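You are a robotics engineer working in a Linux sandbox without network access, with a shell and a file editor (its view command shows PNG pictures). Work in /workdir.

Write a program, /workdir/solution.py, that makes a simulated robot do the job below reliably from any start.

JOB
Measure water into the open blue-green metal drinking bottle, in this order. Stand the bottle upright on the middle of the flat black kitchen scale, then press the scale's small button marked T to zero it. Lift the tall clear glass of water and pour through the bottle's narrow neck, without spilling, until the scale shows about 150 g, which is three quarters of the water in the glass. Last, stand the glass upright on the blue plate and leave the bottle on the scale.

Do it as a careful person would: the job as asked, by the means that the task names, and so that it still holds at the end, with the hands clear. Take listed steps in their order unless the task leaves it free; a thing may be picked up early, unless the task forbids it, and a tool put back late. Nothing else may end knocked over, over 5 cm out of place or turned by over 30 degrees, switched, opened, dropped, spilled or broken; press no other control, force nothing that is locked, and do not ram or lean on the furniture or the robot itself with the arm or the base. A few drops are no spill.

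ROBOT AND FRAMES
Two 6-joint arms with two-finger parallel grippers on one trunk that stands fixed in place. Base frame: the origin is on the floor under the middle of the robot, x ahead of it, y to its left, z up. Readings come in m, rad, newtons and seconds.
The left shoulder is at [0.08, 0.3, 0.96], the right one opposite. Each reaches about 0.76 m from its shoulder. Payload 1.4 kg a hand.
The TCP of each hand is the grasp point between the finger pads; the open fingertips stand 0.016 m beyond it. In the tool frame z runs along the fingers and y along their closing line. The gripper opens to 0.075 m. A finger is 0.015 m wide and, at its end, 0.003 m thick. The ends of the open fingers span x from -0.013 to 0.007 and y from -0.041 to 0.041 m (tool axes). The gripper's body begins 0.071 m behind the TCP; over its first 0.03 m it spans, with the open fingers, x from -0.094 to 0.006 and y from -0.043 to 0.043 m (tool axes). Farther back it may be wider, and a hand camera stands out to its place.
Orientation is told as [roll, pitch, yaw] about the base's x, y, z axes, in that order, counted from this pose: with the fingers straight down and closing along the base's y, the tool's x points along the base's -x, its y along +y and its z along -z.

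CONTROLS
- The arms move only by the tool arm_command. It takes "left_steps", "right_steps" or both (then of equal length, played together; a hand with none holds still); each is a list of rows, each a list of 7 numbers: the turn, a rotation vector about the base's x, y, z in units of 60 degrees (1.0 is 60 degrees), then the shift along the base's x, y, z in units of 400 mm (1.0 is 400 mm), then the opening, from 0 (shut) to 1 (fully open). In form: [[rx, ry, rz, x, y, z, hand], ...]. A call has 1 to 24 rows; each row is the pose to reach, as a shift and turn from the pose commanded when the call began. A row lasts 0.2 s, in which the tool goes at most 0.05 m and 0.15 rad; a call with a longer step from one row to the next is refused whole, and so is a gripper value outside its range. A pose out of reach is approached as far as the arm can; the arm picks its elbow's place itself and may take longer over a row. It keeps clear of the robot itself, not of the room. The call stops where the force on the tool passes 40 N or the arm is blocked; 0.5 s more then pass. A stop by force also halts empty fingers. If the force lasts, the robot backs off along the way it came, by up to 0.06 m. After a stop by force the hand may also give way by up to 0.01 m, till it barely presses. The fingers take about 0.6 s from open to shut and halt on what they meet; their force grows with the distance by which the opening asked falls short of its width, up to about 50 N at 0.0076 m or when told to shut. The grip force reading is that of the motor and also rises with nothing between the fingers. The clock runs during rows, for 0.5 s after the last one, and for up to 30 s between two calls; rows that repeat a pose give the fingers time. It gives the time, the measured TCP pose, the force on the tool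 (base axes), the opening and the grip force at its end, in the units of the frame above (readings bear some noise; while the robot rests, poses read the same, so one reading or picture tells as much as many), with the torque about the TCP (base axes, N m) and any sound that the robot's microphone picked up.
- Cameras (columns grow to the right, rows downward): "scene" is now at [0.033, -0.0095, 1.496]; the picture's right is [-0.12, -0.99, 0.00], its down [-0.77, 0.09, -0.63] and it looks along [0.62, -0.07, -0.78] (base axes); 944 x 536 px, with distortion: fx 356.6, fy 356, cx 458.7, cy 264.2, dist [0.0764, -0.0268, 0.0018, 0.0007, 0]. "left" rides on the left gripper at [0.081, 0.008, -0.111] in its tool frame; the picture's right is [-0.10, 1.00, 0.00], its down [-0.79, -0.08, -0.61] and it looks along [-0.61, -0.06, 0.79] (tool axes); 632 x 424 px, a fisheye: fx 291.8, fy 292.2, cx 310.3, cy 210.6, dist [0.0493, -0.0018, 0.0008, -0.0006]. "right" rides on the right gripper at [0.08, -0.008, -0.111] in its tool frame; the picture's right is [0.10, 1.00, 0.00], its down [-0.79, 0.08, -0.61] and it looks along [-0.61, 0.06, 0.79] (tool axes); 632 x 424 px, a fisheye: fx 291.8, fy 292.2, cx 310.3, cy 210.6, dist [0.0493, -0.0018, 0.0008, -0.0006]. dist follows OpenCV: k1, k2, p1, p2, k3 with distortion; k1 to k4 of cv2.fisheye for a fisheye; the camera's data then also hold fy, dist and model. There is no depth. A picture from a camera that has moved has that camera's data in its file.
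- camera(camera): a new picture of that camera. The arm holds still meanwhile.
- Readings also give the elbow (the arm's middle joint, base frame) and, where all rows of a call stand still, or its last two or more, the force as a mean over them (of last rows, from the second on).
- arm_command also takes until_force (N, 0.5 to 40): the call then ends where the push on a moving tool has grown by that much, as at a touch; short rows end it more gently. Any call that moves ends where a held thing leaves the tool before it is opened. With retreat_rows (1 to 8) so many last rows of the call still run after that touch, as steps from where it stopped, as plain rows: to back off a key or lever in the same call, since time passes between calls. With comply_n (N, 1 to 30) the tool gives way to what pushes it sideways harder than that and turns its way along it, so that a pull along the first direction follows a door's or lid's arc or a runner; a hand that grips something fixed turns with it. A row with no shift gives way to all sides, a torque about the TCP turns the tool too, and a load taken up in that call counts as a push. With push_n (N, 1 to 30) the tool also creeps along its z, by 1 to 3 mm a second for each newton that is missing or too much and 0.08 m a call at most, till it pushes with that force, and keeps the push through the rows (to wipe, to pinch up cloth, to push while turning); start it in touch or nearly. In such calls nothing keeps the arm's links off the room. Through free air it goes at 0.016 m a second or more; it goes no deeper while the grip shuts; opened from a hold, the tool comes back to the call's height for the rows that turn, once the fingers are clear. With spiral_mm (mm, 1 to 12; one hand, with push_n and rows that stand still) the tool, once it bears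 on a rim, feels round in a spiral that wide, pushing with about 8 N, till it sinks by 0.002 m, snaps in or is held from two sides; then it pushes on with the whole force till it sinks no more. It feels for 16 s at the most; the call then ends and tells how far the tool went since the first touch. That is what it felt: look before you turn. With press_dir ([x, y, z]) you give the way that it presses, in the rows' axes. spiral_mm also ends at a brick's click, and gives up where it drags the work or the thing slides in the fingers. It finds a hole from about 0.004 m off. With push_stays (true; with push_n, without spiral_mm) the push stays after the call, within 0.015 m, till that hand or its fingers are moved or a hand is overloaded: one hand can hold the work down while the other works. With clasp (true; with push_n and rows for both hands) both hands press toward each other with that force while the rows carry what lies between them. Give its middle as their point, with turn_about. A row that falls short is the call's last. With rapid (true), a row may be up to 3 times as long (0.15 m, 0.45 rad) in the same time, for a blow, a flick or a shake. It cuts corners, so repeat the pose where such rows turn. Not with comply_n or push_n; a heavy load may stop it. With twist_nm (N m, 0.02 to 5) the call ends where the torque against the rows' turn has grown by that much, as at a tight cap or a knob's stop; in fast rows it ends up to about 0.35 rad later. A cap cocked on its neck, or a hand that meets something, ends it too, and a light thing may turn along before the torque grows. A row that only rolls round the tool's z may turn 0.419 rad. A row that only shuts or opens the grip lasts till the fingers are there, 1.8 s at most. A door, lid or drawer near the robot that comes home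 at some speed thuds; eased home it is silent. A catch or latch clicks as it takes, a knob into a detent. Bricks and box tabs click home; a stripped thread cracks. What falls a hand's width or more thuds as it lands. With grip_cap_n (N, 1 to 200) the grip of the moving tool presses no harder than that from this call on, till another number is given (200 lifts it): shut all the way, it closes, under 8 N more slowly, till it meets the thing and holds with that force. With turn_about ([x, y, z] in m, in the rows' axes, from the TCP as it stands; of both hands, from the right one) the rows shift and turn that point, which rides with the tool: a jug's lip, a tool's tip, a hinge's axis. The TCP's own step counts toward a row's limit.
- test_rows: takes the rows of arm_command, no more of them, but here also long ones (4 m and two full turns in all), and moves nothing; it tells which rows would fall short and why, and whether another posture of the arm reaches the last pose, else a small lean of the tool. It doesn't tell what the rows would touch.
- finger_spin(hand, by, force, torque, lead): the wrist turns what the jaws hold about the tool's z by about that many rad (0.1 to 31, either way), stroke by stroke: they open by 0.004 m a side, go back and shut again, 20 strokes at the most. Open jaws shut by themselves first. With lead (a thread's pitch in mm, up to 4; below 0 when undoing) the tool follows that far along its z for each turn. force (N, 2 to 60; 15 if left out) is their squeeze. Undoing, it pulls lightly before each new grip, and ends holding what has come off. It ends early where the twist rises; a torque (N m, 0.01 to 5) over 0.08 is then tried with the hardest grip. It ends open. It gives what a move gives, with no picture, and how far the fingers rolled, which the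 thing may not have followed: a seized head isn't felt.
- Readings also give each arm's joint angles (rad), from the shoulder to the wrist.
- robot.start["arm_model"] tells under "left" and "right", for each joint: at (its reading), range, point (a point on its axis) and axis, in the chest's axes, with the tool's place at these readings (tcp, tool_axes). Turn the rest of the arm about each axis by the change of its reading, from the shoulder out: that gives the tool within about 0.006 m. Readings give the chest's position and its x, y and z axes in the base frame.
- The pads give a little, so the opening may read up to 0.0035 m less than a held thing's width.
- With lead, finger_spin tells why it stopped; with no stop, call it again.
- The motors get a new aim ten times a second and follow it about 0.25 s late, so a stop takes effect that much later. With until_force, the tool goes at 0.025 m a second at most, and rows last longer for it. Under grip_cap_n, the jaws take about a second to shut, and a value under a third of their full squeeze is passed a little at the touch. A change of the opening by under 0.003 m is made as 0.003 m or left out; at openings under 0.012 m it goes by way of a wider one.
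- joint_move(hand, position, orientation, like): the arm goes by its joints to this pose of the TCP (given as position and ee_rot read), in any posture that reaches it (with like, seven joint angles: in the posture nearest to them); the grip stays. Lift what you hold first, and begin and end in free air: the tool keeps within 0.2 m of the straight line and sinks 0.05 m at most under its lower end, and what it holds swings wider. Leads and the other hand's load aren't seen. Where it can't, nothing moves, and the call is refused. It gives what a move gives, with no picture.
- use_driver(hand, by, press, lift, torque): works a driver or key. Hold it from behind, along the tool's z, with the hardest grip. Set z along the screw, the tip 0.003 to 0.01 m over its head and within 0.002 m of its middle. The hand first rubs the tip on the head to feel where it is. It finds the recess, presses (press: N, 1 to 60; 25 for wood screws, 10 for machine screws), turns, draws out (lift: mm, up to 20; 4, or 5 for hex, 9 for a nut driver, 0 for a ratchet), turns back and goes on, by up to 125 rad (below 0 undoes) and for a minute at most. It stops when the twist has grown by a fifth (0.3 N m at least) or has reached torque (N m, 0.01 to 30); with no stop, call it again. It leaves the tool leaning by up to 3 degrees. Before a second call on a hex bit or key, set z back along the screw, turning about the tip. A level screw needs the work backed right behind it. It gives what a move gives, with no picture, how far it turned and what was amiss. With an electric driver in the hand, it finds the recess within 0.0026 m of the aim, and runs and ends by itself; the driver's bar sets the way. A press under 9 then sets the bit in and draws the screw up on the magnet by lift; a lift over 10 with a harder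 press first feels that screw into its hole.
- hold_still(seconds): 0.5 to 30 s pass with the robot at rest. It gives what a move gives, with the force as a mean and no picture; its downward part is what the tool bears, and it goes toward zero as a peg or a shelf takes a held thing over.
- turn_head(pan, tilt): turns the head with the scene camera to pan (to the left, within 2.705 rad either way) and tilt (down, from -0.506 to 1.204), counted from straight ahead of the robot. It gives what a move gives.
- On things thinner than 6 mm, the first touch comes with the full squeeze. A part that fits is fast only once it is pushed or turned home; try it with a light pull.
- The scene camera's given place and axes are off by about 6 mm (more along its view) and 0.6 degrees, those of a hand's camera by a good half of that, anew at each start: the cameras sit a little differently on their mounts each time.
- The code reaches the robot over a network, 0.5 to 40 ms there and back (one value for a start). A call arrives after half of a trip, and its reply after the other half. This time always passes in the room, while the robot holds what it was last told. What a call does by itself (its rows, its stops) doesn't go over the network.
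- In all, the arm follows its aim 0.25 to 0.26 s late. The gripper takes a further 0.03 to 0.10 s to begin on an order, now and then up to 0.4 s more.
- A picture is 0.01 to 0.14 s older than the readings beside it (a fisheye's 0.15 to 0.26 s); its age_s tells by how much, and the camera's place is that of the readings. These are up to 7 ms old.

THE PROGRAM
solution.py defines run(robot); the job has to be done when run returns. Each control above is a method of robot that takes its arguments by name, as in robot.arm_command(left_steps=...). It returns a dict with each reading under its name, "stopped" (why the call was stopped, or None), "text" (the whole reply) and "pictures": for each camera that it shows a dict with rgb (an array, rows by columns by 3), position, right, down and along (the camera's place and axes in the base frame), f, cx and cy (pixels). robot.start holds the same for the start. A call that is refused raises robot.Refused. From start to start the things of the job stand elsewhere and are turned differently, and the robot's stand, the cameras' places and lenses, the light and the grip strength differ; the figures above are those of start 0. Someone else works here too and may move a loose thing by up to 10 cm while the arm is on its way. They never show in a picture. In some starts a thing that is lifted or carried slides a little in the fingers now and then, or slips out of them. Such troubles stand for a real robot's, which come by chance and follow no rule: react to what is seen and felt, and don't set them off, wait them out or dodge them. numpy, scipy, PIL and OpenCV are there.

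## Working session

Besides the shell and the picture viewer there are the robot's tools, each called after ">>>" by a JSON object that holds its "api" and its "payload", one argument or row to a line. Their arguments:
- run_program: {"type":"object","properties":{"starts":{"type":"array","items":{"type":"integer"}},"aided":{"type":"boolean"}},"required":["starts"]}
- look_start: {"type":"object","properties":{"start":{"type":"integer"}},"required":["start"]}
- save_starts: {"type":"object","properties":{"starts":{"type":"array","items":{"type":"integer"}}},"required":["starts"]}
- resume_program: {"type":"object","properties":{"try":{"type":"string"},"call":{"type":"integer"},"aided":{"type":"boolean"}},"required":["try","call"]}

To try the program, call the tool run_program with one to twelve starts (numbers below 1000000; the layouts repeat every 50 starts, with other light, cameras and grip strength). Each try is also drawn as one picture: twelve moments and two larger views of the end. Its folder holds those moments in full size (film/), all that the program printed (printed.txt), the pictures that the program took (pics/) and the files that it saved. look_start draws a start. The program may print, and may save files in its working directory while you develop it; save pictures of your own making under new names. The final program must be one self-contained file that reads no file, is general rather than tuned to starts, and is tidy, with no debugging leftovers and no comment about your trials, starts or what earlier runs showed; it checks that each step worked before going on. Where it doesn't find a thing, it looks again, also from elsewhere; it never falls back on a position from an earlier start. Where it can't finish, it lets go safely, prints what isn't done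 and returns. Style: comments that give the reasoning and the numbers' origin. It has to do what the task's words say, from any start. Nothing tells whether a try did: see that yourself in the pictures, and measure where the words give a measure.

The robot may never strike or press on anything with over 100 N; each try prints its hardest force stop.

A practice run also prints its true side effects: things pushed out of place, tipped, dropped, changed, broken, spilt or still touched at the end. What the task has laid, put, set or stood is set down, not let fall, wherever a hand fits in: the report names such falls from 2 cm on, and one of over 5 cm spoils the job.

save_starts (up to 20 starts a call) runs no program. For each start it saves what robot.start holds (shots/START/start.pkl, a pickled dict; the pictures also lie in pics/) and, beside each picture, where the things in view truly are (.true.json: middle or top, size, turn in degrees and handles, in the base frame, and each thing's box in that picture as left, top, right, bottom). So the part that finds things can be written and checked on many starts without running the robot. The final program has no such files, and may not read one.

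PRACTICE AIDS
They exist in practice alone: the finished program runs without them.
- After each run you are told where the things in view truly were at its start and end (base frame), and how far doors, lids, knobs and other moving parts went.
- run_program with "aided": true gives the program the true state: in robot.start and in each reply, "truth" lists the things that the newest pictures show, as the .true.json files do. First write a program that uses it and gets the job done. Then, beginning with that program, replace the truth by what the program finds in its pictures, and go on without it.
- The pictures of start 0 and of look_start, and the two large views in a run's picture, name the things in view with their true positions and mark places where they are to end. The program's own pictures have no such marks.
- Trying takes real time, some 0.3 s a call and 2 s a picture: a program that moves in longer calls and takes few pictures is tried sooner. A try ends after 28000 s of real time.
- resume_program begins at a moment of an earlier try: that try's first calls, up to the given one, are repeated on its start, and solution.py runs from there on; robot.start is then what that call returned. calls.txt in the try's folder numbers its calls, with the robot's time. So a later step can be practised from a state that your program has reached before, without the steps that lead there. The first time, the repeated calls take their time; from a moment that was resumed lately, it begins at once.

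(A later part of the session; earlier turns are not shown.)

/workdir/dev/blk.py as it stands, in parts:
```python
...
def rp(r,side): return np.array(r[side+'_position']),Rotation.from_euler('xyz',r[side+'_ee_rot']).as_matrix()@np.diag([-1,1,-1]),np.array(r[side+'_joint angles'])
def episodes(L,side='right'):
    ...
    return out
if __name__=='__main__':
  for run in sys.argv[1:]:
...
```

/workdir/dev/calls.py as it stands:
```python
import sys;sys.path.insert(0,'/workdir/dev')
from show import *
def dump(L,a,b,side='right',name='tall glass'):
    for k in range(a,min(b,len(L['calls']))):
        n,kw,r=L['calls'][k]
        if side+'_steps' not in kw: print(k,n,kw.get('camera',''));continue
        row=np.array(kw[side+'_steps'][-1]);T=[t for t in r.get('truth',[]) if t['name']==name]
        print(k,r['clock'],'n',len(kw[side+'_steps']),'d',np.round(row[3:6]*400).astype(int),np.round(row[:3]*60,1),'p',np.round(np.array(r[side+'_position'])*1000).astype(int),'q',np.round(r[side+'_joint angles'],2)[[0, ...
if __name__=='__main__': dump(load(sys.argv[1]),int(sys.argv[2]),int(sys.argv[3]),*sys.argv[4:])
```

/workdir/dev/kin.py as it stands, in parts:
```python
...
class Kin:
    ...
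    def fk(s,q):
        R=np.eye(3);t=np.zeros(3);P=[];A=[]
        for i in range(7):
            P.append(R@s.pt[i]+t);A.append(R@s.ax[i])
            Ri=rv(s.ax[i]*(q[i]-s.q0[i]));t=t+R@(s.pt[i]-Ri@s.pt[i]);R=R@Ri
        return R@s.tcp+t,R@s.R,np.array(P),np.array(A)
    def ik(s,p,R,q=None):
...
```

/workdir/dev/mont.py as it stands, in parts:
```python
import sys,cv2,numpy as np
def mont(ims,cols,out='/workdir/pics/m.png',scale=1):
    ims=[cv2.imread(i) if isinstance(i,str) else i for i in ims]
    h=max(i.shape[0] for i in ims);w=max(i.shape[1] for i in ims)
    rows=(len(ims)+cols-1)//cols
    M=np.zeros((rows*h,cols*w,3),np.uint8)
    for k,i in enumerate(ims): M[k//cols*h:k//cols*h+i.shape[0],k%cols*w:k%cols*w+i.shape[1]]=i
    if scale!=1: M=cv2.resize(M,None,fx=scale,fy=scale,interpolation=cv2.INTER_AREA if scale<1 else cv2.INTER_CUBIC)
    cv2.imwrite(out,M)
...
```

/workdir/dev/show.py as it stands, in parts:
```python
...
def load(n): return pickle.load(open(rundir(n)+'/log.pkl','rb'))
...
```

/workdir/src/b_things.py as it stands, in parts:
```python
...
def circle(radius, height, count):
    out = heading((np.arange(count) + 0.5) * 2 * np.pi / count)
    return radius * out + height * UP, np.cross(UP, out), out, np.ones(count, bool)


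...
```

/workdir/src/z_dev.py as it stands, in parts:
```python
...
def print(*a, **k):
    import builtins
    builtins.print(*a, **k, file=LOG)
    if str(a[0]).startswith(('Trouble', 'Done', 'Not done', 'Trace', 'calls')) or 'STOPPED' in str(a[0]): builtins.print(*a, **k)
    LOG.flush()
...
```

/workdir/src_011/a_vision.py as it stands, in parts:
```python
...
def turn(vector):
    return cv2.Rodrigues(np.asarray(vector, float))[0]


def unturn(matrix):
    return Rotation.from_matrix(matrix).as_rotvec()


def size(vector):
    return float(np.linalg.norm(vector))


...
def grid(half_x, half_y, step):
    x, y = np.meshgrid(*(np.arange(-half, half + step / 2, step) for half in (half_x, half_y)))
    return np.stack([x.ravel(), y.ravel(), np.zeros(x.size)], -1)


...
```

```bash
cd /workdir && cat > dev/blk4.py <<'EOF'
import sys;sys.path.insert(0,'/workdir/dev')
from blk import *
side='right'
# episodes with two blocks: the sum of the two lags (in joints) is known
for run,k1,k2 in [('14s0',103,106),('14s0',268,271),('14s4',227,238),('14s4',308,332),('14s4',401,418)]:
    L=load(run);C=L['calls'];st=C[0][2];K=Kin(st['arm_model'][side],np.array(st['chest position']))
    O=episodes(L);i=[i for i,o in enumerate(O) if o['k']==k1][0];o=O[i];pr=O[i-1]
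    p,R,q=rp(C[k1][2],side);cp=p+o['lag'];cR=turn(o['ang'])@R
    # guess of pose at first block: same lag as the call before
    cp=cp-pr['lag'];cR=turn(-pr['ang'])@cR
    for j in range(k1+1,k2+1):
        n,kw,r=C[j]
        if side+'_steps' in kw:
            row=np.array(kw[side+'_steps'][-1]);cp=cp+row[3:6]*.4;cR=turn(row[:3]*60*DEG)@cR
            if k2-8<j<k2: pj,Rj,qj=rp(r,side);print('   ',j,np.round((cp-pj)*1000),round(size(unturn(cR@Rj.T))/DEG,1),r[side+'_contact_force'])
    sp=np.zeros(3);sR=np.eye(3);res=[]
    for j in range(k2+1,len(C)):
        n,kw,r=C[j]
        if side+'_steps' not in kw: continue
        row=np.array(kw[side+'_steps'][-1]);sp+=row[3:6]*.4;sR=turn(row[:3]*60*DEG)@sR
        if r[side+'_opening']>.07:
            pj,Rj,_=rp(r,side);res.append((pj-sp,sR.T@Rj))
            if len(res)==2: break
    bp,bR=res[-1]
    print(run,k2,'first lag',round(size(pr['lag'])*1000),round(size(pr['ang'])/DEG,1),'second',np.round((cp-bp)*1000),np.round(unturn(cR@bR.T)/DEG,1),round(size(unturn(cR@bR.T))/DEG,1))
EOF
python3 dev/blk4.py; python3 dev/calls.py 14s4 326 336 | cut -c1-200;  python3 dev/calls.py 14s4 412 424| cut -c1-200
```

```text
    104 [ 0. -0. 61.] 9.8 [6.0, 1.5, -3.0]
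14s0 106 first lag 68 10.4 second [-4. -1. 71.] [  3.4 -10.5  -0. ] 11.0
    269 [-2.  5. 60.] 9.8 [-4.6, -2.5, -5.1]
14s0 271 first lag 72 10.7 second [-6.  1. 71.] [  3.5 -10.    0. ] 10.6
    232 [-2. -0. 50.] 8.9 [3.0, 0.0, -8.2]
    234 [-1. -0. 42.] 8.0 [-0.7, 0.2, -5.9]
    236 [ 0.  1. 49.] 8.9 [1.0, -0.5, -4.7]
14s4 238 first lag 55 9.8 second [ 1. -0. 55.] [  0.2 -10.2  -0.2] 10.2
    325 [ 4. -2. 47.] 8.7 [1.7, 0.4, -3.5]
    326 [ 5. -2. 44.] 8.3 [0.0, -0.9, -5.6]
    327 [ 6. -1. 47.] 8.9 [-3.0, -0.3, -5.4]
    328 [ 5. -0. 44.] 8.3 [2.3, -2.6, -7.3]
    329 [ 5. -1. 44.] 8.3 [-1.7, -0.8, -3.9]
    330 [ 6. -0. 46.] 8.9 [-2.9, -0.5, -3.7]
    331 [ 5. -1. 44.] 8.3 [1.5, -0.6, -5.7]
14s4 332 first lag 49 9.0 second [ 7.  0. 47.] [ 0.9 -9.1 -0.3] 9.1
    412 [ 6.  2. 43.] 8.7 [1.8, -0.5, -4.0]
    414 [ 5.  1. 41.] 9.0 [-2.1, -0.8, -4.8]
    416 [ 5.  1. 42.] 9.1 [0.4, 0.2, -4.7]
14s4 418 first lag 59 10.4 second [ 5. -1. 41.] [ 1.7 -8.8  0.4] 9.0
326 432.2 n 3 d [ 1  1 -4] [-0.3  0.2  0.3] p [ 486 -271 1071] q [ 0.08 -0.26  2.44 -0.57  1.58 -0.04] F [ 0 -1 -6] 0.0622 ([0.499, -0.27, 1.017], 0) 
327 433.3 n 3 d [ 1  0 -4] [-0.3  0.4 -0.2] p [ 487 -272 1063] q [ 0.07 -0.24  2.44 -0.57  1.57 -0.05] F [-3  0 -5] 0.0622 ([0.498, -0.272, 1.009], 1) 
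328 434.5 n 3 d [ 0  1 -4] [ 0.2 -0.6 -0.3] p [ 487 -272 1062] q [ 0.08 -0.24  2.46 -0.62  1.59 -0.04] F [ 2 -3 -7] 0.0622 ([0.5, -0.274, 1.008], 1) 
329 435.6 n 3 d [ 0  0 -4] [-0.  0.  0.] p [ 488 -272 1058] q [ 0.08 -0.22  2.47 -0.64  1.59 -0.04] F [-2 -1 -4] 0.0615 ([0.5, -0.272, 1.004], 1) 
330 436.7 n 3 d [-1  0 -4] [0.1 0.6 0. ] p [ 486 -272 1052] q [ 0.08 -0.22  2.48 -0.62  1.59 -0.04] F [-3  0 -4] 0.0615 ([0.498, -0.273, 0.997], 1) 
331 437.8 n 3 d [ 1  0 -4] [ 0.  -0.6  0.1] p [ 487 -271 1050] q [ 0.08 -0.21  2.5  -0.68  1.59 -0.04] F [ 2 -1 -6] 0.0615 ([0.5, -0.272, 0.995], 1) 
332 439.4 n 3 d [ 0 -1 -4] [-0.1  0.7  0.1] p [ 485 -272 1038] q [ 0.08 -0.2   2.5  -0.65  1.58 -0.04] F [ 0  0 -1] 0.0615 ([0.496, -0.272, 0.986], 2) 3 (right hand): the arm was blocked; the comm
333 440.5 n 3 d [ 0  0 -4] [-0.  0.  0.] p [ 485 -272 1038] q [ 0.08 -0.2   2.51 -0.68  1.58 -0.04] F [-1  0 -1] 0.0615 ([0.497, -0.272, 0.985], 1) 
334 441.7 n 3 d [ 0  0 -4] [-0.  0.  0.] p [ 485 -272 1037] q [ 0.08 -0.19  2.52 -0.71  1.58 -0.04] F [-2  1  2] 0.0615 ([0.498, -0.272, 0.985], 0) 
335 443.6 n 7 d [ -5   0 -39] [-0.5  7.5  0. ] p [ 488 -272 1035] q [ 0.08 -0.18  2.51 -0.71  1.58 -0.04] F [-6  0  4] 0.0615 ([0.501, -0.271, 0.985], 0) 
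412 548.2 n 11 d [-23  -8 -15] [  1.4  -1.4 -13.9] p [ 513 -255 1092] q [ 0.02 -0.16  2.19 -0.33  1.32 -0.17] F [ 2  0 -4] 0.0615 ([0.524, -0.257, 1.031], 4) 
413 camera right
414 551.2 n 11 d [-19 -11 -13] [  5.   -3.  -12.8] p [ 495 -265 1081] q [ 0.12 -0.23  2.35 -0.49  1.64 -0.11] F [-2 -1 -5] 0.0615 ([0.511, -0.268, 1.02], 6) 
415 camera right
416 553.0 n 5 d [-1 -2 -3] [ 4.1 -1.   0.5] p [ 493 -266 1076] q [ 0.1  -0.23  2.39 -0.55  1.62 -0.04] F [ 0  0 -5] 0.0615 ([0.51, -0.265, 1.016], 5) 
417 camera right
418 555.0 n 3 d [ 1 -1 -4] [-0.2 -0.2  0.9] p [ 488 -267 1045] q [ 0.09 -0.21  2.41 -0.49  1.59 -0.04] F [-1  0 -1] 0.0615 ([0.499, -0.266, 0.985], 1) 3 (right hand): the arm was blocked; the comm
419 556.1 n 3 d [ 0  0 -4] [-0.  0.  0.] p [ 489 -267 1045] q [ 0.09 -0.21  2.43 -0.53  1.59 -0.04] F [-1  2 -4] 0.0615 ([0.501, -0.266, 0.985], 1) 
420 557.2 n 3 d [ 0  0 -4] [-0.  0.  0.] p [ 490 -267 1045] q [ 0.09 -0.2   2.44 -0.55  1.59 -0.04] F [ 0  1 -1] 0.0615 ([0.503, -0.266, 0.986], 1) 
421 559.1 n 7 d [ -6   0 -39] [-0.6  7.4  0. ] p [ 490 -266 1043] q [ 0.09 -0.2   2.44 -0.55  1.59 -0.04] F [-3 -1  2] 0.0615 ([0.503, -0.266, 0.986], 1) 
422 560.8 n 5 d [0 0 0] [0. 0. 0.] p [ 488 -266 1035] q [ 0.09 -0.19  2.44 -0.52  1.59 -0.04] F [-4  0  0] 0.0745 ([0.504, -0.266, 0.985], 0) 
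423 563.0 n 8 d [-59  -5  12] [0. 0. 0.] p [ 430 -271 1037] q [ 0.09 -0.47  2.58 -0.37  1.59 -0.04] F [ 0  1 -2] 0.0745 ([0.504, -0.266, 0.985], 0) 
```

```bash
cd /workdir && cat > dev/band.py <<'EOF'
import sys;sys.path.insert(0,'/workdir/dev')
from blk import *
import matplotlib;matplotlib.use('Agg');import matplotlib.pyplot as plt
fig,ax=plt.subplots(2,3,figsize=(15,8));ax=ax.ravel()
KS=np.array([80,80,80,80,10,10,10]);J6=[0,1,3,4,5,6]
for run,c in zip(sys.argv[1:],'rgbkmc'):
    L=load(run);st=L['calls'][0][2];K=Kin(st['arm_model']['right'],np.array(st['chest position']))
    W={s[0]:s for s in L['steps']};O=episodes(L);pq=None;D=[]
    for o in O:
        q=o['q']
        if o['k'] in W and not o['stopped'] and pq is not None and W[o['k']][2]>0 and o['n']>2:
            p,R,P,A=K.fk(q);J=np.vstack([np.cross(A,p-P).T,A.T]);nom=W[o['k']][2]*J[2]/KS
            e=o['rows'][-2]-o['rows'][-1];e=np.r_[e[3:6]*.4,e[:3]*60*DEG]
            Ji=np.linalg.pinv(J,.003)
            D.append((nom,o['dq']+Ji@e,q-pq,Ji@W[o['k']][3],o['dq']))
        pq=q
    D=np.array(D)*1000
    for a,j in zip(ax,J6):
        a.scatter(np.clip(D[:,2,j],-60,60),D[:,1,j]-D[:,0,j],c=c,s=12);a.set_title(f'joint {j}: drive lag - nominal vs moved; nominal {np.median(D[:,0,j]):.0f}');a.grid(True)
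    print(run,'asked-moved rms',np.sqrt(((D[:,3]-D[:,2])**2).mean(0)).round(0))
plt.tight_layout();plt.savefig('pics/m.png',dpi=75)
EOF
python3 dev/band.py 14s0 14s4 14s6
```

```text
Traceback (most recent call last):
  File "/workdir/dev/band.py", line 3, in <module>
    import matplotlib;matplotlib.use('Agg');import matplotlib.pyplot as plt
    ^^^^^^^^^^^^^^^^^
ModuleNotFoundError: No module named 'matplotlib'
```

View /workdir/pics/m.png

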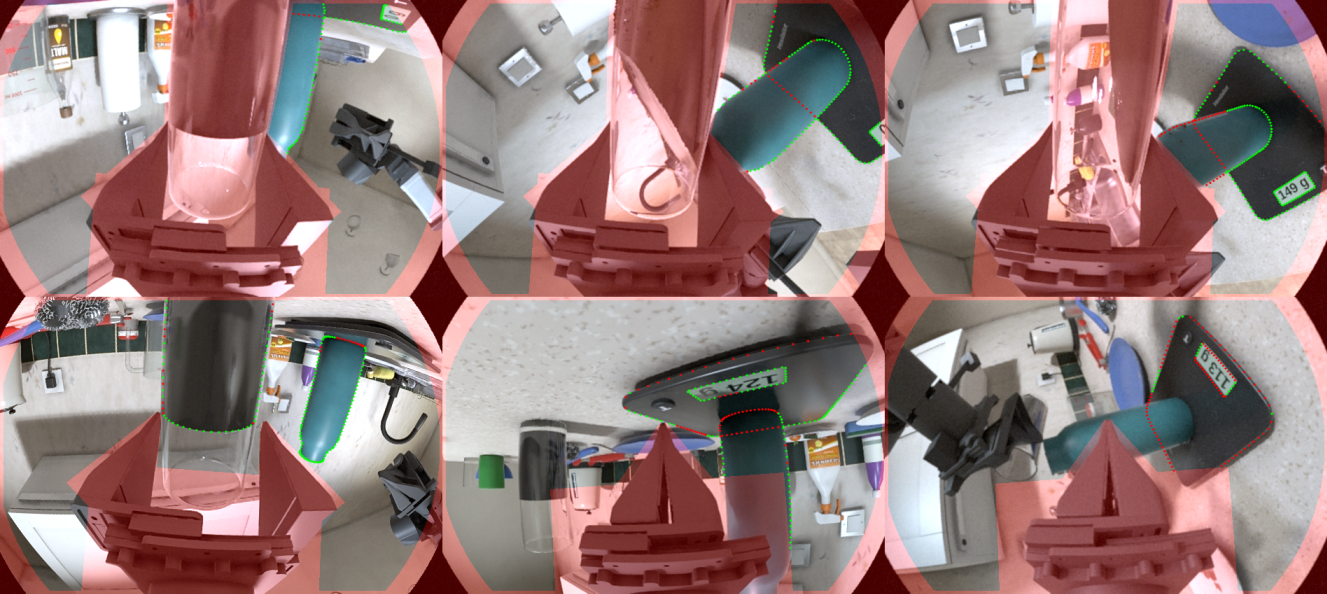

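```bash
cd /workdir && cat > dev/band.py <<'EOF'
import sys;sys.path.insert(0,'/workdir/dev')
from blk import *
KS=np.array([80,80,80,80,10,10,10]);J6=[0,1,3,4,5,6]
ims=[np.full((340,400,3),255,np.uint8) for _ in J6]
def xy(x,y): return int(200+x*3),int(170-y*3)
for im in ims:
    for v in range(-60,61,10):
        c=(0,0,0) if v==0 else (220,220,220);cv2.line(im,xy(v,-60),xy(v,60),c);cv2.line(im,xy(-70,v),xy(70,v),c)
for run,c in zip(sys.argv[1:],[(0,0,255),(0,160,0),(255,0,0),(0,0,0),(200,0,200),(0,150,200)]):
    L=load(run);st=L['calls'][0][2];K=Kin(st['arm_model']['right'],np.array(st['chest position']))
    W={s[0]:s for s in L['steps']};O=episodes(L);pq=None;D=[]
    for o in O:
        q=o['q']
        if o['k'] in W and not o['stopped'] and pq is not None and W[o['k']][2]>0 and o['n']>2:
            p,R,P,A=K.fk(q);J=np.vstack([np.cross(A,p-P).T,A.T]);nom=W[o['k']][2]*J[2]/KS
            e=o['rows'][-2]-o['rows'][-1];e=np.r_[e[3:6]*.4,e[:3]*60*DEG]
            Ji=np.linalg.pinv(J,.003)
            D.append((nom,o['dq']+Ji@e,q-pq,Ji@W[o['k']][3],o['dq']))
        pq=q
    D=np.array(D)*1000
    for im,j in zip(ims,J6):
        for x,y in zip(np.clip(D[:,2,j],-60,60),D[:,1,j]-D[:,0,j]): cv2.circle(im,xy(x,y),3,c,-1)
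        cv2.putText(im,f'j{j}',(5,20),0,.7,(0,0,0),1)
    print(run,'nominal',np.median(D[:,0],0).round(0))
cv2.imwrite('pics/m.png',np.vstack([np.hstack(ims[:3]),np.hstack(ims[3:])]))
EOF
python3 dev/band.py 14s0 14s4 14s6
```

```text
14s0 nominal [   0.  -28.    0.  -25. -101.    0.   -1.]
14s4 nominal [  0. -25.   0. -25. -91.  -5.  -1.]
14s6 nominal [  0. -22.   0. -21. -69.  -0.  -6.]
```

View /workdir/pics/m.png

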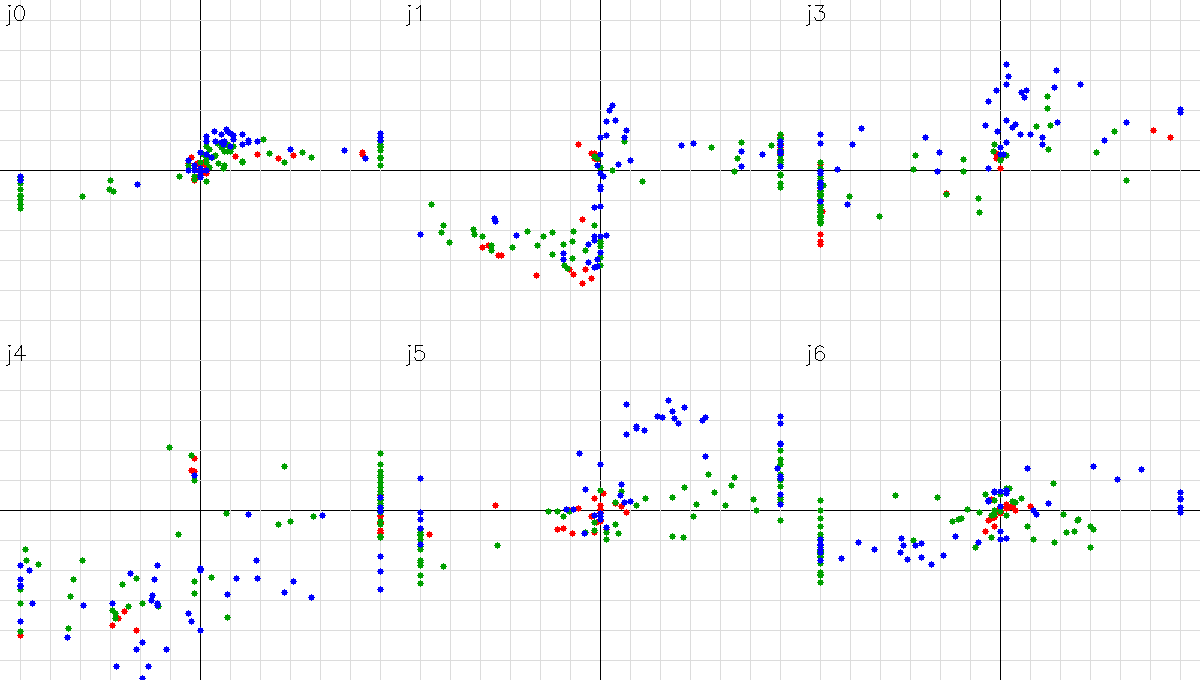

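```bash
cd /workdir && cat > dev/lag2.py <<'EOF'
import sys;sys.path.insert(0,'/workdir/dev')
from blk import *
def track(L,side,k0):
    st=L['calls'][0][2];K=Kin(st['arm_model'][side],np.array(st['chest position']));cp=None
    W={s[0]:s for s in L['steps']}
    for k,(n,kw,r) in enumerate(L['calls']):
        if side+'_steps' not in kw or k<k0: continue
        p,R,q=rp(r,side);row=np.array(kw[side+'_steps'][-1])
        if cp is None: cp,cR=p.copy(),R.copy();pq=q;continue
        cp=cp+row[3:6]*.4;cR=turn(row[:3]*60*DEG)@cR
        fp,fR,P,A=K.fk(q);qc,e,m=K.ik(cp+fp-p,cR@R.T@fR,q);J=np.vstack([np.cross(A,fp-P).T,A.T])
        w=W[k][2];nom=w*J[2]/np.array([80,80,80,80,10,10,10]);I=[0,1,3,4,5,6]
        yield k,f"w{w:.1f} q{np.round(q[I],2)} mv{np.round((q-pq)[I]*1000)} dq{np.round((qc-q)[I]*1000)} nom{np.round(nom[I[1:]]*1000)} fke{np.round((fp-p)*1000)} {size(unturn(fR@R.T))/DEG:.1f} ang {size(unturn(cR@R.T))/DEG:.1f}".replace('.  ',' ').replace('. ',' ').replace('  ',' ').replace('  ',' ');pq=q
if __name__=='__main__':
    np.set_printoptions(precision=2)
    for k,s in track(load(sys.argv[1]),sys.argv[2],int(sys.argv[3])):
        if k<int(sys.argv[4]): print(k,s)
EOF
python3 dev/lag2.py 14s6 left 18 75; echo; python3 dev/lag2.py 14s6 right 86 182
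```

```text
20 w0.0 q[ 0.44 -0.35 2.53 -0.49 1.58 -0.04] mv[ -9 181 -60 -126 -14 0.] dq[-5 -2 -1 -2 -5 -0.] nom[-0 -0 -0 0 -0.] fke[-0 -0 -0.] 0.1 ang 0.3
22 w0.0 q[ 0.43 -0.3 2.51 -0.52 1.58 -0.04] mv[-10 47 -21 -33 -7 0.] dq[-2 -3 -7 12 2 2.] nom[-0 -0 -0 0 -0.] fke[-0 -0 -0.] 0.1 ang 0.3
23 w0.0 q[ 0.43 -0.17 2.43 -0.56 1.58 -0.04] mv[ 0 135 -85 -42 3 4.] dq[ 0 2 -8 4 4 -0.] nom[-0 -0 -0 0 -0.] fke[-0 -0 0.] 0.1 ang 0.2
24 w0.0 q[ 0.43 -0.17 2.43 -0.56 1.58 -0.04] mv[ 1 1 0 -2 2 0.] dq[-1 1 -8 7 2 0.] nom[-0 -0 -0 0 -0.] fke[-0 -0 -0.] 0.1 ang 0.2
25 w1.2 q[ 0.43 -0.17 2.43 -0.56 1.58 -0.04] mv[ 0 -1 -2 2 0 0.] dq[ 0 -2 -12 -21 5 -0.] nom[ -6 -7 -28 0 -0.] fke[-0 -0 -0.] 0.0 ang 2.1
26 w1.2 q[ 0.43 -0.21 2.34 -0.43 1.59 -0.04] mv[ -1 -44 -89 131 4 0.] dq[ 3 -7 -9 -19 5 -1.] nom[ -6 -7 -28 0 -0.] fke[-0 -0 -0.] 0.1 ang 2.0
29 w1.2 q[ 0.43 -0.23 2.27 -0.35 1.59 -0.04] mv[ 0 -17 -63 84 0 0.] dq[ 2 -9 -7 -21 1 -1.] nom[ -6 -7 -28 0 -0.] fke[-0 -0 -0.] 0.1 ang 2.1
31 w1.2 q[ 0.54 0.01 2.06 -0.37 1.61 -0.04] mv[ 108 244 -216 -25 20 3.] dq[ 2 -3 -12 -26 2 0.] nom[ -7 -7 -28 0 -0.] fke[ 0 0 -0.] 0.1 ang 2.3
33 w1.2 q[ 0.61 0.26 1.75 -0.32 1.6 -0.04] mv[ 78 251 -304 49 -8 -3.] dq[ -0 -5 -4 -28 1 3.] nom[ -8 -7 -28 0 -0.] fke[-0 -0 1.] 0.1 ang 2.1
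35 w1.2 q[ 0.63 0.34 1.65 -0.29 1.58 -0.04] mv[ 18 79 -106 33 -14 0.] dq[ 1 -1 -8 -20 8 -0.] nom[ -9 -7 -28 0 -0.] fke[-0 -0 0.] 0.0 ang 1.7
38 w1.2 q[ 0.63 0.4 1.64 -0.32 1.6 -0.04] mv[ 2 57 -11 -31 12 0.] dq[ 1 -3 -12 -17 2 -3.] nom[ -9 -7 -28 0 -0.] fke[-0 -1 -0.] 0.1 ang 1.8
40 w1.2 q[ 0.63 0.4 1.64 -0.33 1.59 -0.04] mv[ -2 2 0 -11 -4 -5.] dq[ 2 -2 3 -30 0 -1.] nom[ -9 -7 -28 0 -0.] fke[-0 -0 1.] 0.1 ang 1.7
41 w1.2 q[ 0.63 0.41 1.65 -0.35 1.59 -0.04] mv[ -2 4 14 -14 -1 0.] dq[ 4 -2 0 -29 3 -1.] nom[ -9 -7 -28 0 -0.] fke[ 0 0 -0.] 0.1 ang 1.8
42 w1.2 q[ 0.63 0.41 1.66 -0.36 1.59 -0.04] mv[ 2 0 12 -14 0 3.] dq[ 5 -0 1 -29 6 -1.] nom[ -9 -7 -28 0 -0.] fke[ 0 -0 0.] 0.2 ang 1.6
43 w1.2 q[ 0.64 0.41 1.67 -0.38 1.6 -0.04] mv[ 3 7 9 -20 7 -2.] dq[ 3 -2 0 -19 -0 -2.] nom[ -9 -7 -28 0 -0.] fke[ 0 0 -1.] 0.1 ang 1.2
44 w1.2 q[ 0.64 0.41 1.68 -0.4 1.6 -0.04] mv[ 0 0 7 -16 0 0.] dq[ 4 2 4 -19 1 -1.] nom[ -9 -7 -28 0 -0.] fke[-0 -0 -0.] 0.1 ang 0.8
45 w1.2 q[ 0.64 0.42 1.69 -0.42 1.6 -0.04] mv[ 2 1 10 -23 0 0.] dq[ 2 6 2 -9 -2 -2.] nom[ -9 -7 -28 0 -0.] fke[-0 -1 0.] 0.1 ang 0.2
46 w0.0 q[ 0.64 0.42 1.69 -0.42 1.6 -0.04] mv[0 0 2 0 1 2.] dq[ 2 14 5 18 -3 -3.] nom[-0 -0 -0 0 -0.] fke[-0 -0 -0.] 0.1 ang 2.1
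47 w0.0 q[ 0.64 0.42 1.69 -0.42 1.6 -0.04] mv[-2 0 0 0 -5 0.] dq[ 2 14 5 18 1 -3.] nom[-0 -0 -0 0 -0.] fke[-0 0 0.] 0.1 ang 2.1
48 w0.0 q[ 0.64 0.21 1.95 -0.43 1.6 -0.04] mv[ 2 -202 260 -12 4 0.] dq[ 3 -9 0 -3 -0 -2.] nom[-0 -0 -0 0 -0.] fke[-0 -0 -0.] 0.1 ang 0.7
49 w0.0 q[ 0.64 -0.02 2.12 -0.43 1.6 -0.04] mv[ 5 -236 173 5 5 0.] dq[ 2 -4 3 5 1 -1.] nom[-0 -0 -0 0 -0.] fke[0 0 0.] 0.1 ang 0.3
50 w0.0 q[ 0.32 -0.91 2.38 0.46 1.96 0.14] mv[-324 -886 258 889 359 182.] dq[-0 2 -7 8 1 -1.] nom[-0 -0 -0 0 -0.] fke[-0 -0 -0.] 0.1 ang 0.2
51 w0.0 q[-0.58 -1.03 2.32 0.67 1.48 -0.07] mv[-899 -119 -62 207 -488 -212.] dq[ 5 5 -4 10 2 1.] nom[-0 -0 -0 -0 -0.] fke[-0 0 -0.] 0.1 ang 0.7
54 w0.0 q[ 0.69 -0.34 2.05 0.6 1.9 0.2 ] mv[1272 684 -274 -71 422 271.] dq[4 4 1 2 4 1.] nom[-0 -0 -0 0 -0.] fke[-0 0 -0.] 0.1 ang 0.4
55 w0.0 q[ 0.83 0.32 1.4 0.71 1.62 -0.02] mv[ 140 667 -650 110 -277 -215.] dq[ 4 14 -10 9 2 -2.] nom[-0 -0 -0 0 -0.] fke[-0 -0 -0.] 0.1 ang 0.8
57 w0.0 q[ 0.83 0.58 1.06 0.82 1.62 -0.01] mv[ -2 258 -335 111 -4 2.] dq[ 6 11 -1 2 5 4.] nom[-0 -0 -0 0 -0.] fke[ 0 -0 0.] 0.1 ang 0.6
59 w0.0 q[ 0.82 0.65 1.09 0.7 1.58 -0.04] mv[ -5 65 28 -124 -40 -26.] dq[ -2 9 -12 3 -0 -2.] nom[-0 -0 -0 0 -0.] fke[-0 -1 0.] 0.1 ang 0.0
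60 w0.0 q[ 0.82 0.65 1.07 0.7 1.57 -0.05] mv[ -7 2 -23 6 -7 -7.] dq[-4 6 1 -1 -1 -1.] nom[-0 -0 -0 0 -0.] fke[ 0 0 -0.] 0.1 ang 0.4
61 w0.0 q[ 0.81 0.65 1.08 0.69 1.57 -0.05] mv[-4 0 18 -9 -2 0.] dq[-1 5 -5 5 1 0.] nom[-0 -0 -0 0 -0.] fke[ 0 -0 -1.] 0.1 ang 0.3
63 w0.0 q[ 0.81 0.64 1.16 0.62 1.57 -0.05] mv[ -1 -4 80 -68 2 0.] dq[-1 -3 -9 4 4 -0.] nom[-0 -0 -0 0 -0.] fke[-0 0 -1.] 0.1 ang 0.5
64 w0.0 q[ 0.81 0.64 1.16 0.62 1.57 -0.05] mv[ 0 -5 -7 -2 4 0.] dq[ 1 -7 -6 6 6 2.] nom[-0 -0 -0 0 -0.] fke[-0 0 0.] 0.1 ang 0.5
66 w0.0 q[ 0.81 0.64 1.16 0.61 1.57 -0.04] mv[ 0 0 7 -10 -2 2.] dq[ 2 -8 3 0 10 -1.] nom[-0 -0 -0 0 -0.] fke[ 0 -0 1.] 0.1 ang 0.6
67 w0.0 q[ 0.81 0.64 1.19 0.6 1.58 -0.05] mv[ 1 -2 26 -18 5 -6.] dq[ 2 -8 -4 3 9 2.] nom[-0 -0 -0 0 -0.] fke[0 0 0.] 0.1 ang 0.7
68 w0.0 q[ 0.81 0.64 1.2 0.58 1.58 -0.04] mv[ 0 2 11 -16 0 6.] dq[ 2 -9 4 -3 7 1.] nom[-0 -0 -0 0 -0.] fke[-0 0 -1.] 0.1 ang 0.6
69 w0.0 q[ 0.81 0.64 1.22 0.56 1.57 -0.05] mv[ 0 -2 19 -20 -2 -2.] dq[ 2 -6 -3 5 7 -1.] nom[-0 -0 -0 0 -0.] fke[-0 -0 -1.] 0.1 ang 0.4
70 w0.0 q[ 0.81 0.63 1.23 0.55 1.57 -0.05] mv[ 0 -3 9 -11 0 0.] dq[ 2 -2 4 -1 6 -2.] nom[-0 -0 -0 0 -0.] fke[-0 -0 -1.] 0.2 ang 0.3
71 w0.0 q[ 0.82 0.59 1.15 0.68 1.58 -0.05] mv[ 2 -41 -82 131 2 -2.] dq[ 1 -0 -7 8 5 -1.] nom[-0 -0 -0 0 -0.] fke[-0 -0 -0.] 0.1 ang 0.3
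72 w0.0 q[ 0.81 0.31 1.34 0.76 1.58 -0.05] mv[ -2 -279 197 85 0 2.] dq[ 0 -4 0 3 4 -1.] nom[-0 -0 -0 0 -0.] fke[ 0 -0 -0.] 0.1 ang 0.2
73 w0.0 q[0.5 0.21 1.59 0.45 1.05 0.61] mv[-312 -108 243 -310 -522 654.] dq[ -4 0 -1 2 -11 -5.] nom[-0 -0 -0 -0 0.] fke[-1 -0 0.] 0.1 ang 0.5
74 w0.0 q[ 0.36 0.17 1.89 -0.1 0.83 1.25] mv[-138 -40 303 -550 -223 641.] dq[ -4 1 1 3 -13 -1.] nom[-0 -0 -0 -0 0.] fke[ 0 0 -0.] 0.0 ang 0.6

88 w0.0 q[-0.19 -0.86 2.8 -0.15 0.95 -0.11] mv[ 42 68 -2 -63 40 7.] dq[-1 -2 -0 -5 -6 -2.] nom[-0 -0 -0 -0 0.] fke[0 0 0.] 0.0 ang 0.6
89 w0.0 q[-0.09 -0.69 2.79 -0.34 1.05 -0.09] mv[ 103 175 -12 -186 96 21.] dq[-4 -0 -6 2 -9 -3.] nom[-0 -0 -0 -0 0.] fke[ 0 -0 0.] 0.0 ang 0.4
90 w0.0 q[-0.09 -0.69 2.79 -0.34 1.05 -0.09] mv[ 0 1 0 -2 0 0.] dq[-3 -0 -6 2 -9 -3.] nom[-0 -0 -0 -0 0.] fke[ 1 -0 0.] 0.1 ang 0.4
91 w4.3 q[-0.09 -0.69 2.79 -0.34 1.04 -0.09] mv[-4 -1 0 -2 -5 0.] dq[ -1 -13 -25 -77 -9 -1.] nom[-15 -24 -90 -6 0.] fke[ 0 -1 -0.] 0.1 ang 6.6
92 w4.3 q[-0.09 -0.72 2.67 -0.17 1.05 -0.09] mv[ 2 -35 -117 175 8 -4.] dq[ -3 -15 -19 -99 -16 1.] nom[-15 -25 -89 -7 0.] fke[ 0 -0 -0.] 0.1 ang 7.6
95 w4.3 q[-0.09 -0.24 2.45 -0.43 0.83 -0.11] mv[ 0 480 -222 -259 -221 -15.] dq[ -1 -16 -28 -80 -23 -3.] nom[-19 -23 -81 -10 1.] fke[0 0 1.] 0.1 ang 7.3
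97 w4.3 q[-0.07 0.15 2.06 -0.39 0.61 -0.17] mv[ 16 398 -394 41 -218 -61.] dq[ 3 -21 -21 -78 -17 -3.] nom[-23 -21 -69 -14 1.] fke[-0 -0 -1.] 0.2 ang 7.1
99 w4.3 q[-0.06 0.15 1.83 -0.12 0.6 -0.21] mv[ 8 -2 -225 268 -11 -42.] dq[ 3 -40 -22 -70 -17 -7.] nom[-24 -22 -67 -17 1.] fke[ 0 -1 0.] 0.1 ang 8.0
101 w4.3 q[-0.06 0.12 1.83 -0.1 0.61 -0.22] mv[ 2 -35 1 16 7 -7.] dq[ 3 -25 -26 -74 -19 -7.] nom[-24 -22 -69 -16 0.] fke[ 0 -0 -0.] 0.1 ang 7.6
104 w4.3 q[-0.05 0.12 1.72 0.14 0.67 -0.54] mv[ 14 -2 -113 239 59 -318.] dq[ 3 -27 -29 -68 -20 -16.] nom[-24 -23 -71 -20 -4.] fke[-0 -0 0.] 0.1 ang 7.9
106 w4.3 q[-0.03 0.1 1.67 0.25 0.76 -0.73] mv[ 19 -12 -49 112 89 -197.] dq[ 3 -34 -19 -86 -11 -19.] nom[-25 -23 -75 -19 -7.] fke[ 0 -0 -1.] 0.2 ang 8.8
108 w4.3 q[-0.02 0.08 1.71 0.2 0.79 -0.72] mv[ 7 -28 42 -44 35 16.] dq[ 4 -26 -30 -86 -12 -16.] nom[-24 -23 -78 -17 -7.] fke[ 0 -0 0.] 0.1 ang 8.9
111 w4.3 q[ 0.15 0.16 1.52 0.36 1.01 -0.9 ] mv[ 177 80 -199 154 219 -184.] dq[ 3 -23 -28 -99 -4 -21.] nom[-26 -24 -85 -11 -11.] fke[0 0 0.] 0.1 ang 9.3
113 w4.3 q[ 0.24 0.2 1.43 0.39 1.14 -0.97] mv[ 85 47 -82 31 132 -68.] dq[ 5 -28 -19 -105 9 -25.] nom[-27 -25 -89 -7 -12.] fke[ 0 -1 -0.] 0.0 ang 9.4
116 w4.3 q[ 0.37 0.3 1.26 0.48 1.35 -1.11] mv[ 129 102 -175 89 204 -143.] dq[ 4 -28 -19 -107 14 -29.] nom[-29 -25 -91 0 -14.] fke[ 0 -0 -1.] 0.1 ang 9.4
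118 w4.3 q[ 0.38 0.3 1.28 0.45 1.38 -1.1 ] mv[ 9 -4 27 -28 34 11.] dq[ 7 -36 -26 -98 19 -25.] nom[-29 -25 -91 1 -14.] fke[-0 0 0.] 0.0 ang 9.6
120 w4.3 q[ 0.39 0.3 1.26 0.47 1.4 -1.09] mv[ 16 -2 -20 19 15 12.] dq[ 4 -38 -30 -97 16 -26.] nom[-29 -25 -91 2 -14.] fke[ 0 -0 0.] 0.1 ang 9.8
122 w4.3 q[ 0.39 0.3 1.26 0.47 1.39 -1.09] mv[-2 -1 -1 0 -7 2.] dq[ 2 -41 -30 -96 16 -26.] nom[-29 -25 -91 2 -14.] fke[-0 0 -0.] 0.1 ang 10.0
125 w4.3 q[ 0.39 0.3 1.22 0.51 1.4 -1.09] mv[ -4 1 -46 37 9 0.] dq[ 1 -31 -18 -110 15 -28.] nom[-29 -24 -91 2 -14.] fke[-0 -0 0.] 0.1 ang 9.5
127 w4.3 q[ 0.39 0.3 1.24 0.49 1.4 -1.09] mv[ 0 6 18 -19 0 0.] dq[ -1 -27 -23 -103 11 -29.] nom[-29 -25 -91 2 -14.] fke[ 0 -0 -1.] 0.1 ang 9.3
130 w4.3 q[ 0.39 0.31 1.21 0.52 1.41 -1.14] mv[ 2 10 -25 28 12 -53.] dq[ 3 -26 -21 -107 15 -29.] nom[-29 -24 -91 3 -15.] fke[-0 0 -0.] 0.1 ang 9.3
133 w4.3 q[ 0.4 0.31 1.21 0.52 1.44 -1.19] mv[ 14 0 -1 0 35 -47.] dq[ 5 -26 -19 -108 19 -24.] nom[-29 -24 -91 4 -15.] fke[-0 0 0.] 0.1 ang 9.1
136 w4.3 q[ 0.41 0.31 1.22 0.51 1.47 -1.21] mv[ 9 0 8 -4 23 -19.] dq[ 7 -26 -25 -102 26 -28.] nom[-29 -24 -91 5 -15.] fke[ 0 0 -0.] 0.1 ang 9.1
139 w4.3 q[ 0.42 0.31 1.22 0.51 1.5 -1.24] mv[ 10 0 0 0 28 -33.] dq[ 5 -26 -29 -97 24 -27.] nom[-29 -24 -90 6 -16.] fke[ 0 -0 -0.] 0.1 ang 9.0
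142 w4.1 q[ 0.43 0.31 1.21 0.52 1.52 -1.26] mv[ 11 0 -5 9 24 -23.] dq[ 3 -28 -24 -100 23 -31.] nom[-28 -23 -87 6 -15.] fke[-0 1 1.] 0.2 ang 9.1
145 w4.0 q[ 0.44 0.31 1.22 0.5 1.54 -1.29] mv[ 5 -2 3 -19 25 -31.] dq[ 3 -30 -22 -84 22 -29.] nom[-27 -23 -84 7 -15.] fke[-0 -1 1.] 0.1 ang 8.1
148 w3.8 q[ 0.44 0.31 1.22 0.52 1.56 -1.32] mv[ 7 0 7 19 19 -26.] dq[ 5 -32 -23 -88 23 -27.] nom[-25 -21 -79 7 -14.] fke[-0 0 1.] 0.1 ang 8.4
151 w3.6 q[ 0.46 0.31 1.23 0.5 1.59 -1.35] mv[ 11 -1 2 -21 26 -32.] dq[ 5 -36 -18 -79 21 -23.] nom[-24 -20 -76 7 -14.] fke[-0 0 0.] 0.1 ang 7.7
157 w3.3 q[ 0.46 0.31 1.23 0.51 1.6 -1.38] mv[ 8 -4 9 12 12 -26.] dq[ 3 -34 -20 -78 20 -21.] nom[-22 -19 -69 7 -13.] fke[-0 -0 0.] 0.1 ang 7.7
163 w3.2 q[ 0.47 0.31 1.24 0.49 1.61 -1.4 ] mv[ 2 0 2 -17 9 -28.] dq[ 6 -36 -12 -78 28 -21.] nom[-21 -18 -67 7 -12.] fke[-0 0 0.] 0.1 ang 7.4
169 w3.0 q[ 0.47 0.3 1.25 0.48 1.63 -1.44] mv[ 5 -12 19 -11 21 -33.] dq[ 7 -30 -14 -71 24 -19.] nom[-20 -17 -64 7 -12.] fke[-0 -0 -0.] 0.1 ang 6.7
175 w2.9 q[ 0.38 0.3 1.25 0.48 1.39 -1.05] mv[ -91 2 -4 -3 -241 384.] dq[ -1 -22 -21 -62 8 -20.] nom[-19 -16 -61 1 -9.] fke[ 1 -0 0.] 0.1 ang 6.3
177 w2.9 q[ 0.06 0.13 1.57 0.32 0.92 -0.77] mv[-317 -170 315 -157 -469 284.] dq[ -2 -21 -20 -61 -11 -15.] nom[-17 -16 -55 -9 -6.] fke[ 0 -1 -0.] 0.1 ang 6.5
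179 w2.9 q[-0.04 0.13 1.76 -0.06 0.67 -0.28] mv[-103 0 199 -381 -248 487.] dq[ -1 -17 -10 -55 -12 -1.] nom[-16 -15 -49 -9 -1.] fke[-0 -0 1.] 0.1 ang 4.8
181 w2.9 q[-0.06 0.15 1.78 -0.12 0.6 -0.2 ] mv[-21 27 19 -57 -70 86.] dq[ -2 -13 -13 -49 -15 -0.] nom[-16 -15 -46 -10 0.] fke[-0 0 0.] 0.1 ang 4.4
```

```bash
cd /workdir && cat > solution.py <<'EOF'
import numpy as np, pickle
from scipy.spatial.transform import Rotation as Rot
np.set_printoptions(precision=1, suppress=True, linewidth=200)
def run(robot):
    S={'r':robot.start};LOG=[]
    def pose(r): return np.array(r['right_position']),Rot.from_euler('xyz',r['right_ee_rot'])
    def row(d): return [*map(float,np.r_[np.array(d[3:])/(np.pi/3),np.array(d[:3])/.4]),0.0]
    home=pose(S['r'])
    def call(name,rows,both=False,**kw):
        if both: kw['left_steps']=[[0,0,0,0,0,0.05*(i==len(rows)-1)*S.setdefault('s',1),0] for i in range(len(rows))];S['s']*=-1
        try: r=robot.arm_command(right_steps=[row(d) for d in rows],**kw)
        except robot.Refused as e: print(name,'refused',str(e)[:80]);return False
        LOG.append((name,rows,kw,{k:v for k,v in r.items() if k!='pictures'},{k:v for k,v in S['r'].items() if k!='pictures'}));S['r']=r
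        if r['stopped'] and 'blocked' not in r['stopped']: print(name,r['stopped'][:90])
        return bool(r['stopped'])
    Z=np.zeros(6)
    T=[('comply',dict(comply_n=30)),('rapid',dict(rapid=True)),('uf',dict(until_force=40)),('twist',dict(twist_nm=5)),('both',dict(both=True)),('about',dict(turn_about=[0,0,.01])),('plain',{})]
    first=True
    for name,kw in T:
        o=''
        for i in range(3):
            b=False
            if not first:
                p,R=pose(S['r']);d=np.r_[home[0]-p,(home[1]*R.inv()).as_rotvec()]
                b=call(name+' raise',[d*s for s in (.15,.4,.7,.9,1,1,1)],**kw);o+='R' if b else 'r'
            first=False
            for j in range(3):
                if b: break
                b=call(name+' zero',[Z+[0,0,-.001,0,0,0]]*4,**kw);o+='B' if b else '.'
            o+=' '
        print(name,o)
    pickle.dump(LOG,open('exp.pkl','wb'))
EOF
```

```text
(no output)
```

>>> {"api": "resume_program", "payload": {
  "try": "014_start0",
  "call": 101
}}

```text
start 0: the program ran to its end; ended at 196 s after 26 calls; force stops 0; side effects: tall glass is still touched; picture: runs/017_start0/film.png
truly, at the start (base frame, m): drinking bottle middle [0.598, 0.198, 1.007], turned -147.0 degrees; kitchen scale pan top [0.698, 0.05, 0.928], turned -90.0 degrees; kitchen scale tare button middle [0.594, -0.005, 0.929], slid to -0.0 (shut 0.0, open 0.002); tall glass middle [0.583, -0.177, 0.985], turned -112.0 degrees; side plate middle [0.805, -0.14, 0.92], turned -90.0 degrees; dishwasher power button middle [0.477, 0.288, 0.771], slid to -0.0 (shut 0.0, open 0.002); dishwasher program dial middle [0.468, 0.228, 0.777], turned to 0.0 degrees (shut 0.0, open 240.0); steel scourer middle [0.68, -0.3, 0.926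]; dishwasher start button middle [0.477, -0.052, 0.771], slid to -0.0 (shut 0.0, open 0.002); mug middle [0.6, -0.618, 0.957], turned -90.0 degrees; top drawer middle [0.686, -0.51, 0.778], slid to 0.0 (shut 0.0, open 0.475); kitchen scale middle [0.68, 0.05, 0.919], turned -90.0 degrees; dish brush middle [0.77, -0.42, 0.93], turned -90.0 degrees; teaspoon middle [0.8, -0.27, 0.917], turned -5.0 degrees; second drawer middle [0.686, -0.51, 0.634], slid to 0.0 (shut 0.0, open 0.475); side plate middle [0.835, 0.31, 0.92], turned -90.0 degrees
truly, at the end (base frame, m): drinking bottle middle [0.686, 0.046, 1.025], turned -159.0 degrees; kitchen scale pan top [0.698, 0.05, 0.928], turned -90.0 degrees; kitchen scale tare button middle [0.594, -0.005, 0.929], slid to -0.0 (shut 0.0, open 0.002); tall glass middle [0.669, -0.099, 0.989], turned -109.0 degrees; side plate middle [0.805, -0.14, 0.92], turned -90.0 degrees; kitchen scale middle [0.68, 0.05, 0.919], turned -90.0 degrees; steel scourer middle [0.68, -0.3, 0.926]; teaspoon middle [0.8, -0.27, 0.917], turned -5.0 degrees; dishwasher start button middle [0.477, -0.052, 0.771], slid to -0.0 (shut 0.0, open 0.002); measuring jug middle [0.975, -0.21, 0.982], turned -90.0 degrees; dishwasher program dial middle [0.468, 0.228, 0.777], turned to 0.0 degrees (shut 0.0, open 240.0); dish brush middle [0.77, -0.42, 0.93], turned -90.0 degrees; carrot top middle [0.986, 0.108, 0.931], turned 0.0 degrees; dishwasher power button middle [0.477, 0.288, 0.771], slid to -0.0 (shut 0.0, open 0.002); radish top middle [0.963, 0.151, 0.923], turned -119.0 degrees; side plate middle [0.835, 0.31, 0.92], turned -90.0 degrees
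truly, parts that move: kitchen scale tare button slides from 0 (shut) to 2 (open) mm: -0 at the start, -0 to -0 on the way, -0 at the end; dishwasher power button slides from 0 (shut) to 2 (open) mm: -0 at the start, -0 to -0 on the way, -0 at the end; dishwasher program dial turns from 0 (shut) to 240 (open) degrees: 0 at the start, 0 to 0 on the way, 0 at the end; dishwasher start button slides from 0 (shut) to 2 (open) mm: -0 at the start, -0 to -0 on the way, -0 at the end; top drawer slides from 0 (shut) to 475 (open) mm: 0 at the start, 0 to 0 on the way, 0 at the end; second drawer slides from 0 (shut) to 475 (open) mm: 0 at the start, 0 to 0 on the way, 0 at the end
comply ... R r... 
rapid R R R 
uf R R R 
twist R R R 
both R R R 
about R R R 
plain R R R
```

```bash
cd /workdir && python3 - <<'EOF'
import pickle,numpy as np
np.set_printoptions(precision=1, suppress=True, linewidth=200)
E=pickle.load(open('runs/017_start0/exp.pkl','rb'))
for name,rows,kw,r,b in E[:50]:
    print(name,np.round(rows[-1][2]*1000),'p',np.round(np.array(r['right_position'])*1000),'q',np.round(r['right_joint angles'],3)[[1,3,4]]*1000,'F',np.round(r['right_contact_force']),'dt',round(r['clock']-b['clock'],1),'B' if r['stopped'] else '')
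print(E[0][3]['text'][-300:])
EOF
```

```text
comply zero -1.0 p [ 674.  -96. 1114.] q [ 567. 1230. -106.] F [ 6.  2. -3.] dt 1.3 
comply zero -1.0 p [ 674.  -95. 1114.] q [ 567. 1232. -106.] F [ 7.  3. -3.] dt 1.3 
comply zero -1.0 p [ 674.  -96. 1112.] q [ 565. 1236. -108.] F [ 6.  2. -4.] dt 1.4 
comply raise 3.0 p [ 666.  -98. 1066.] q [ 588. 1253.   -7.] F [ 1.  0. -2.] dt 2.4 B
comply raise 48.0 p [ 676.  -95. 1098.] q [ 590. 1223.  -86.] F [-8. -3. -6.] dt 1.9 
comply zero -1.0 p [ 676.  -95. 1097.] q [ 590. 1223.  -86.] F [-5. -1. -6.] dt 1.3 
comply zero -1.0 p [ 677.  -95. 1098.] q [ 592. 1223.  -86.] F [-5. -2. -5.] dt 1.3 
comply zero -1.0 p [ 677.  -95. 1098.] q [ 592. 1223.  -91.] F [-2. -0. -4.] dt 1.3 
rapid raise 16.0 p [ 670.  -96. 1059.] q [ 613. 1239.   -9.] F [ 1.  0. -3.] dt 2.4 B
rapid raise 55.0 p [ 670.  -97. 1043.] q [ 632. 1237.   14.] F [ 1. -0. -1.] dt 2.5 B
rapid raise 72.0 p [ 673.  -96. 1037.] q [ 651. 1220.   21.] F [ 1.  0. -1.] dt 2.4 B
uf raise 77.0 p [ 673.  -96. 1034.] q [ 654. 1225.   12.] F [ 1.  0. -1.] dt 4.5 B
uf raise 80.0 p [ 673.  -95. 1033.] q [ 658. 1222.   19.] F [ 2.  0. -2.] dt 4.6 B
uf raise 81.0 p [ 673.  -95. 1033.] q [ 654. 1227.   10.] F [ 2.  0. -3.] dt 4.6 B
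twist raise 81.0 p [ 672.  -96. 1034.] q [ 649. 1236.    7.] F [ 1.  1. -2.] dt 2.5 B
twist raise 80.0 p [ 672.  -96. 1034.] q [ 649. 1232.   16.] F [-0. -0. -1.] dt 2.4 B
twist raise 81.0 p [ 672.  -96. 1033.] q [ 649. 1234.   14.] F [ 1.  0. -1.] dt 2.4 B
both raise 81.0 p [ 672.  -96. 1033.] q [ 649. 1234.   16.] F [-0.  0. -0.] dt 2.4 B
both raise 81.0 p [ 671.  -97. 1033.] q [ 648. 1239.    9.] F [ 0.  0. -2.] dt 2.4 B
both raise 81.0 p [ 671.  -97. 1032.] q [ 648. 1239.   12.] F [-1.  0. -1.] dt 2.4 B
about raise 82.0 p [ 672.  -96. 1032.] q [ 654. 1229.   16.] F [-1. -0. -1.] dt 2.4 B
about raise 82.0 p [ 672.  -96. 1032.] q [ 656. 1225.   19.] F [-0. -1. -1.] dt 2.5 B
about raise 82.0 p [ 673.  -96. 1032.] q [ 656. 1230.   10.] F [-0.  0. -0.] dt 2.4 B
plain raise 83.0 p [ 669.  -97. 1032.] q [ 642. 1246.   17.] F [-1.  1. -2.] dt 2.4 B
plain raise 83.0 p [ 670.  -97. 1031.] q [ 644. 1248.    9.] F [-1.  0. -1.] dt 2.4 B
plain raise 83.0 p [ 670.  -97. 1031.] q [ 646. 1241.   19.] F [-0.  1. -1.] dt 2.4 B
nt angles: [0.321, 0.567, 0.0, 1.23, -0.106, 1.564, -0.028]
right_elbow: [0.2129, -0.2488, 1.183]
right joints allow a turn about the tool's z of: [1.92, -1.92]
chest position: [0.0001, -0.0001, 0.96]
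chest axes: [[1.0, 0.0, -0.0001], [0.0, 1.0, 0.0], [0.0001, 0.0, 1.0]]
head pan, tilt: [0.0, 0.798]
```

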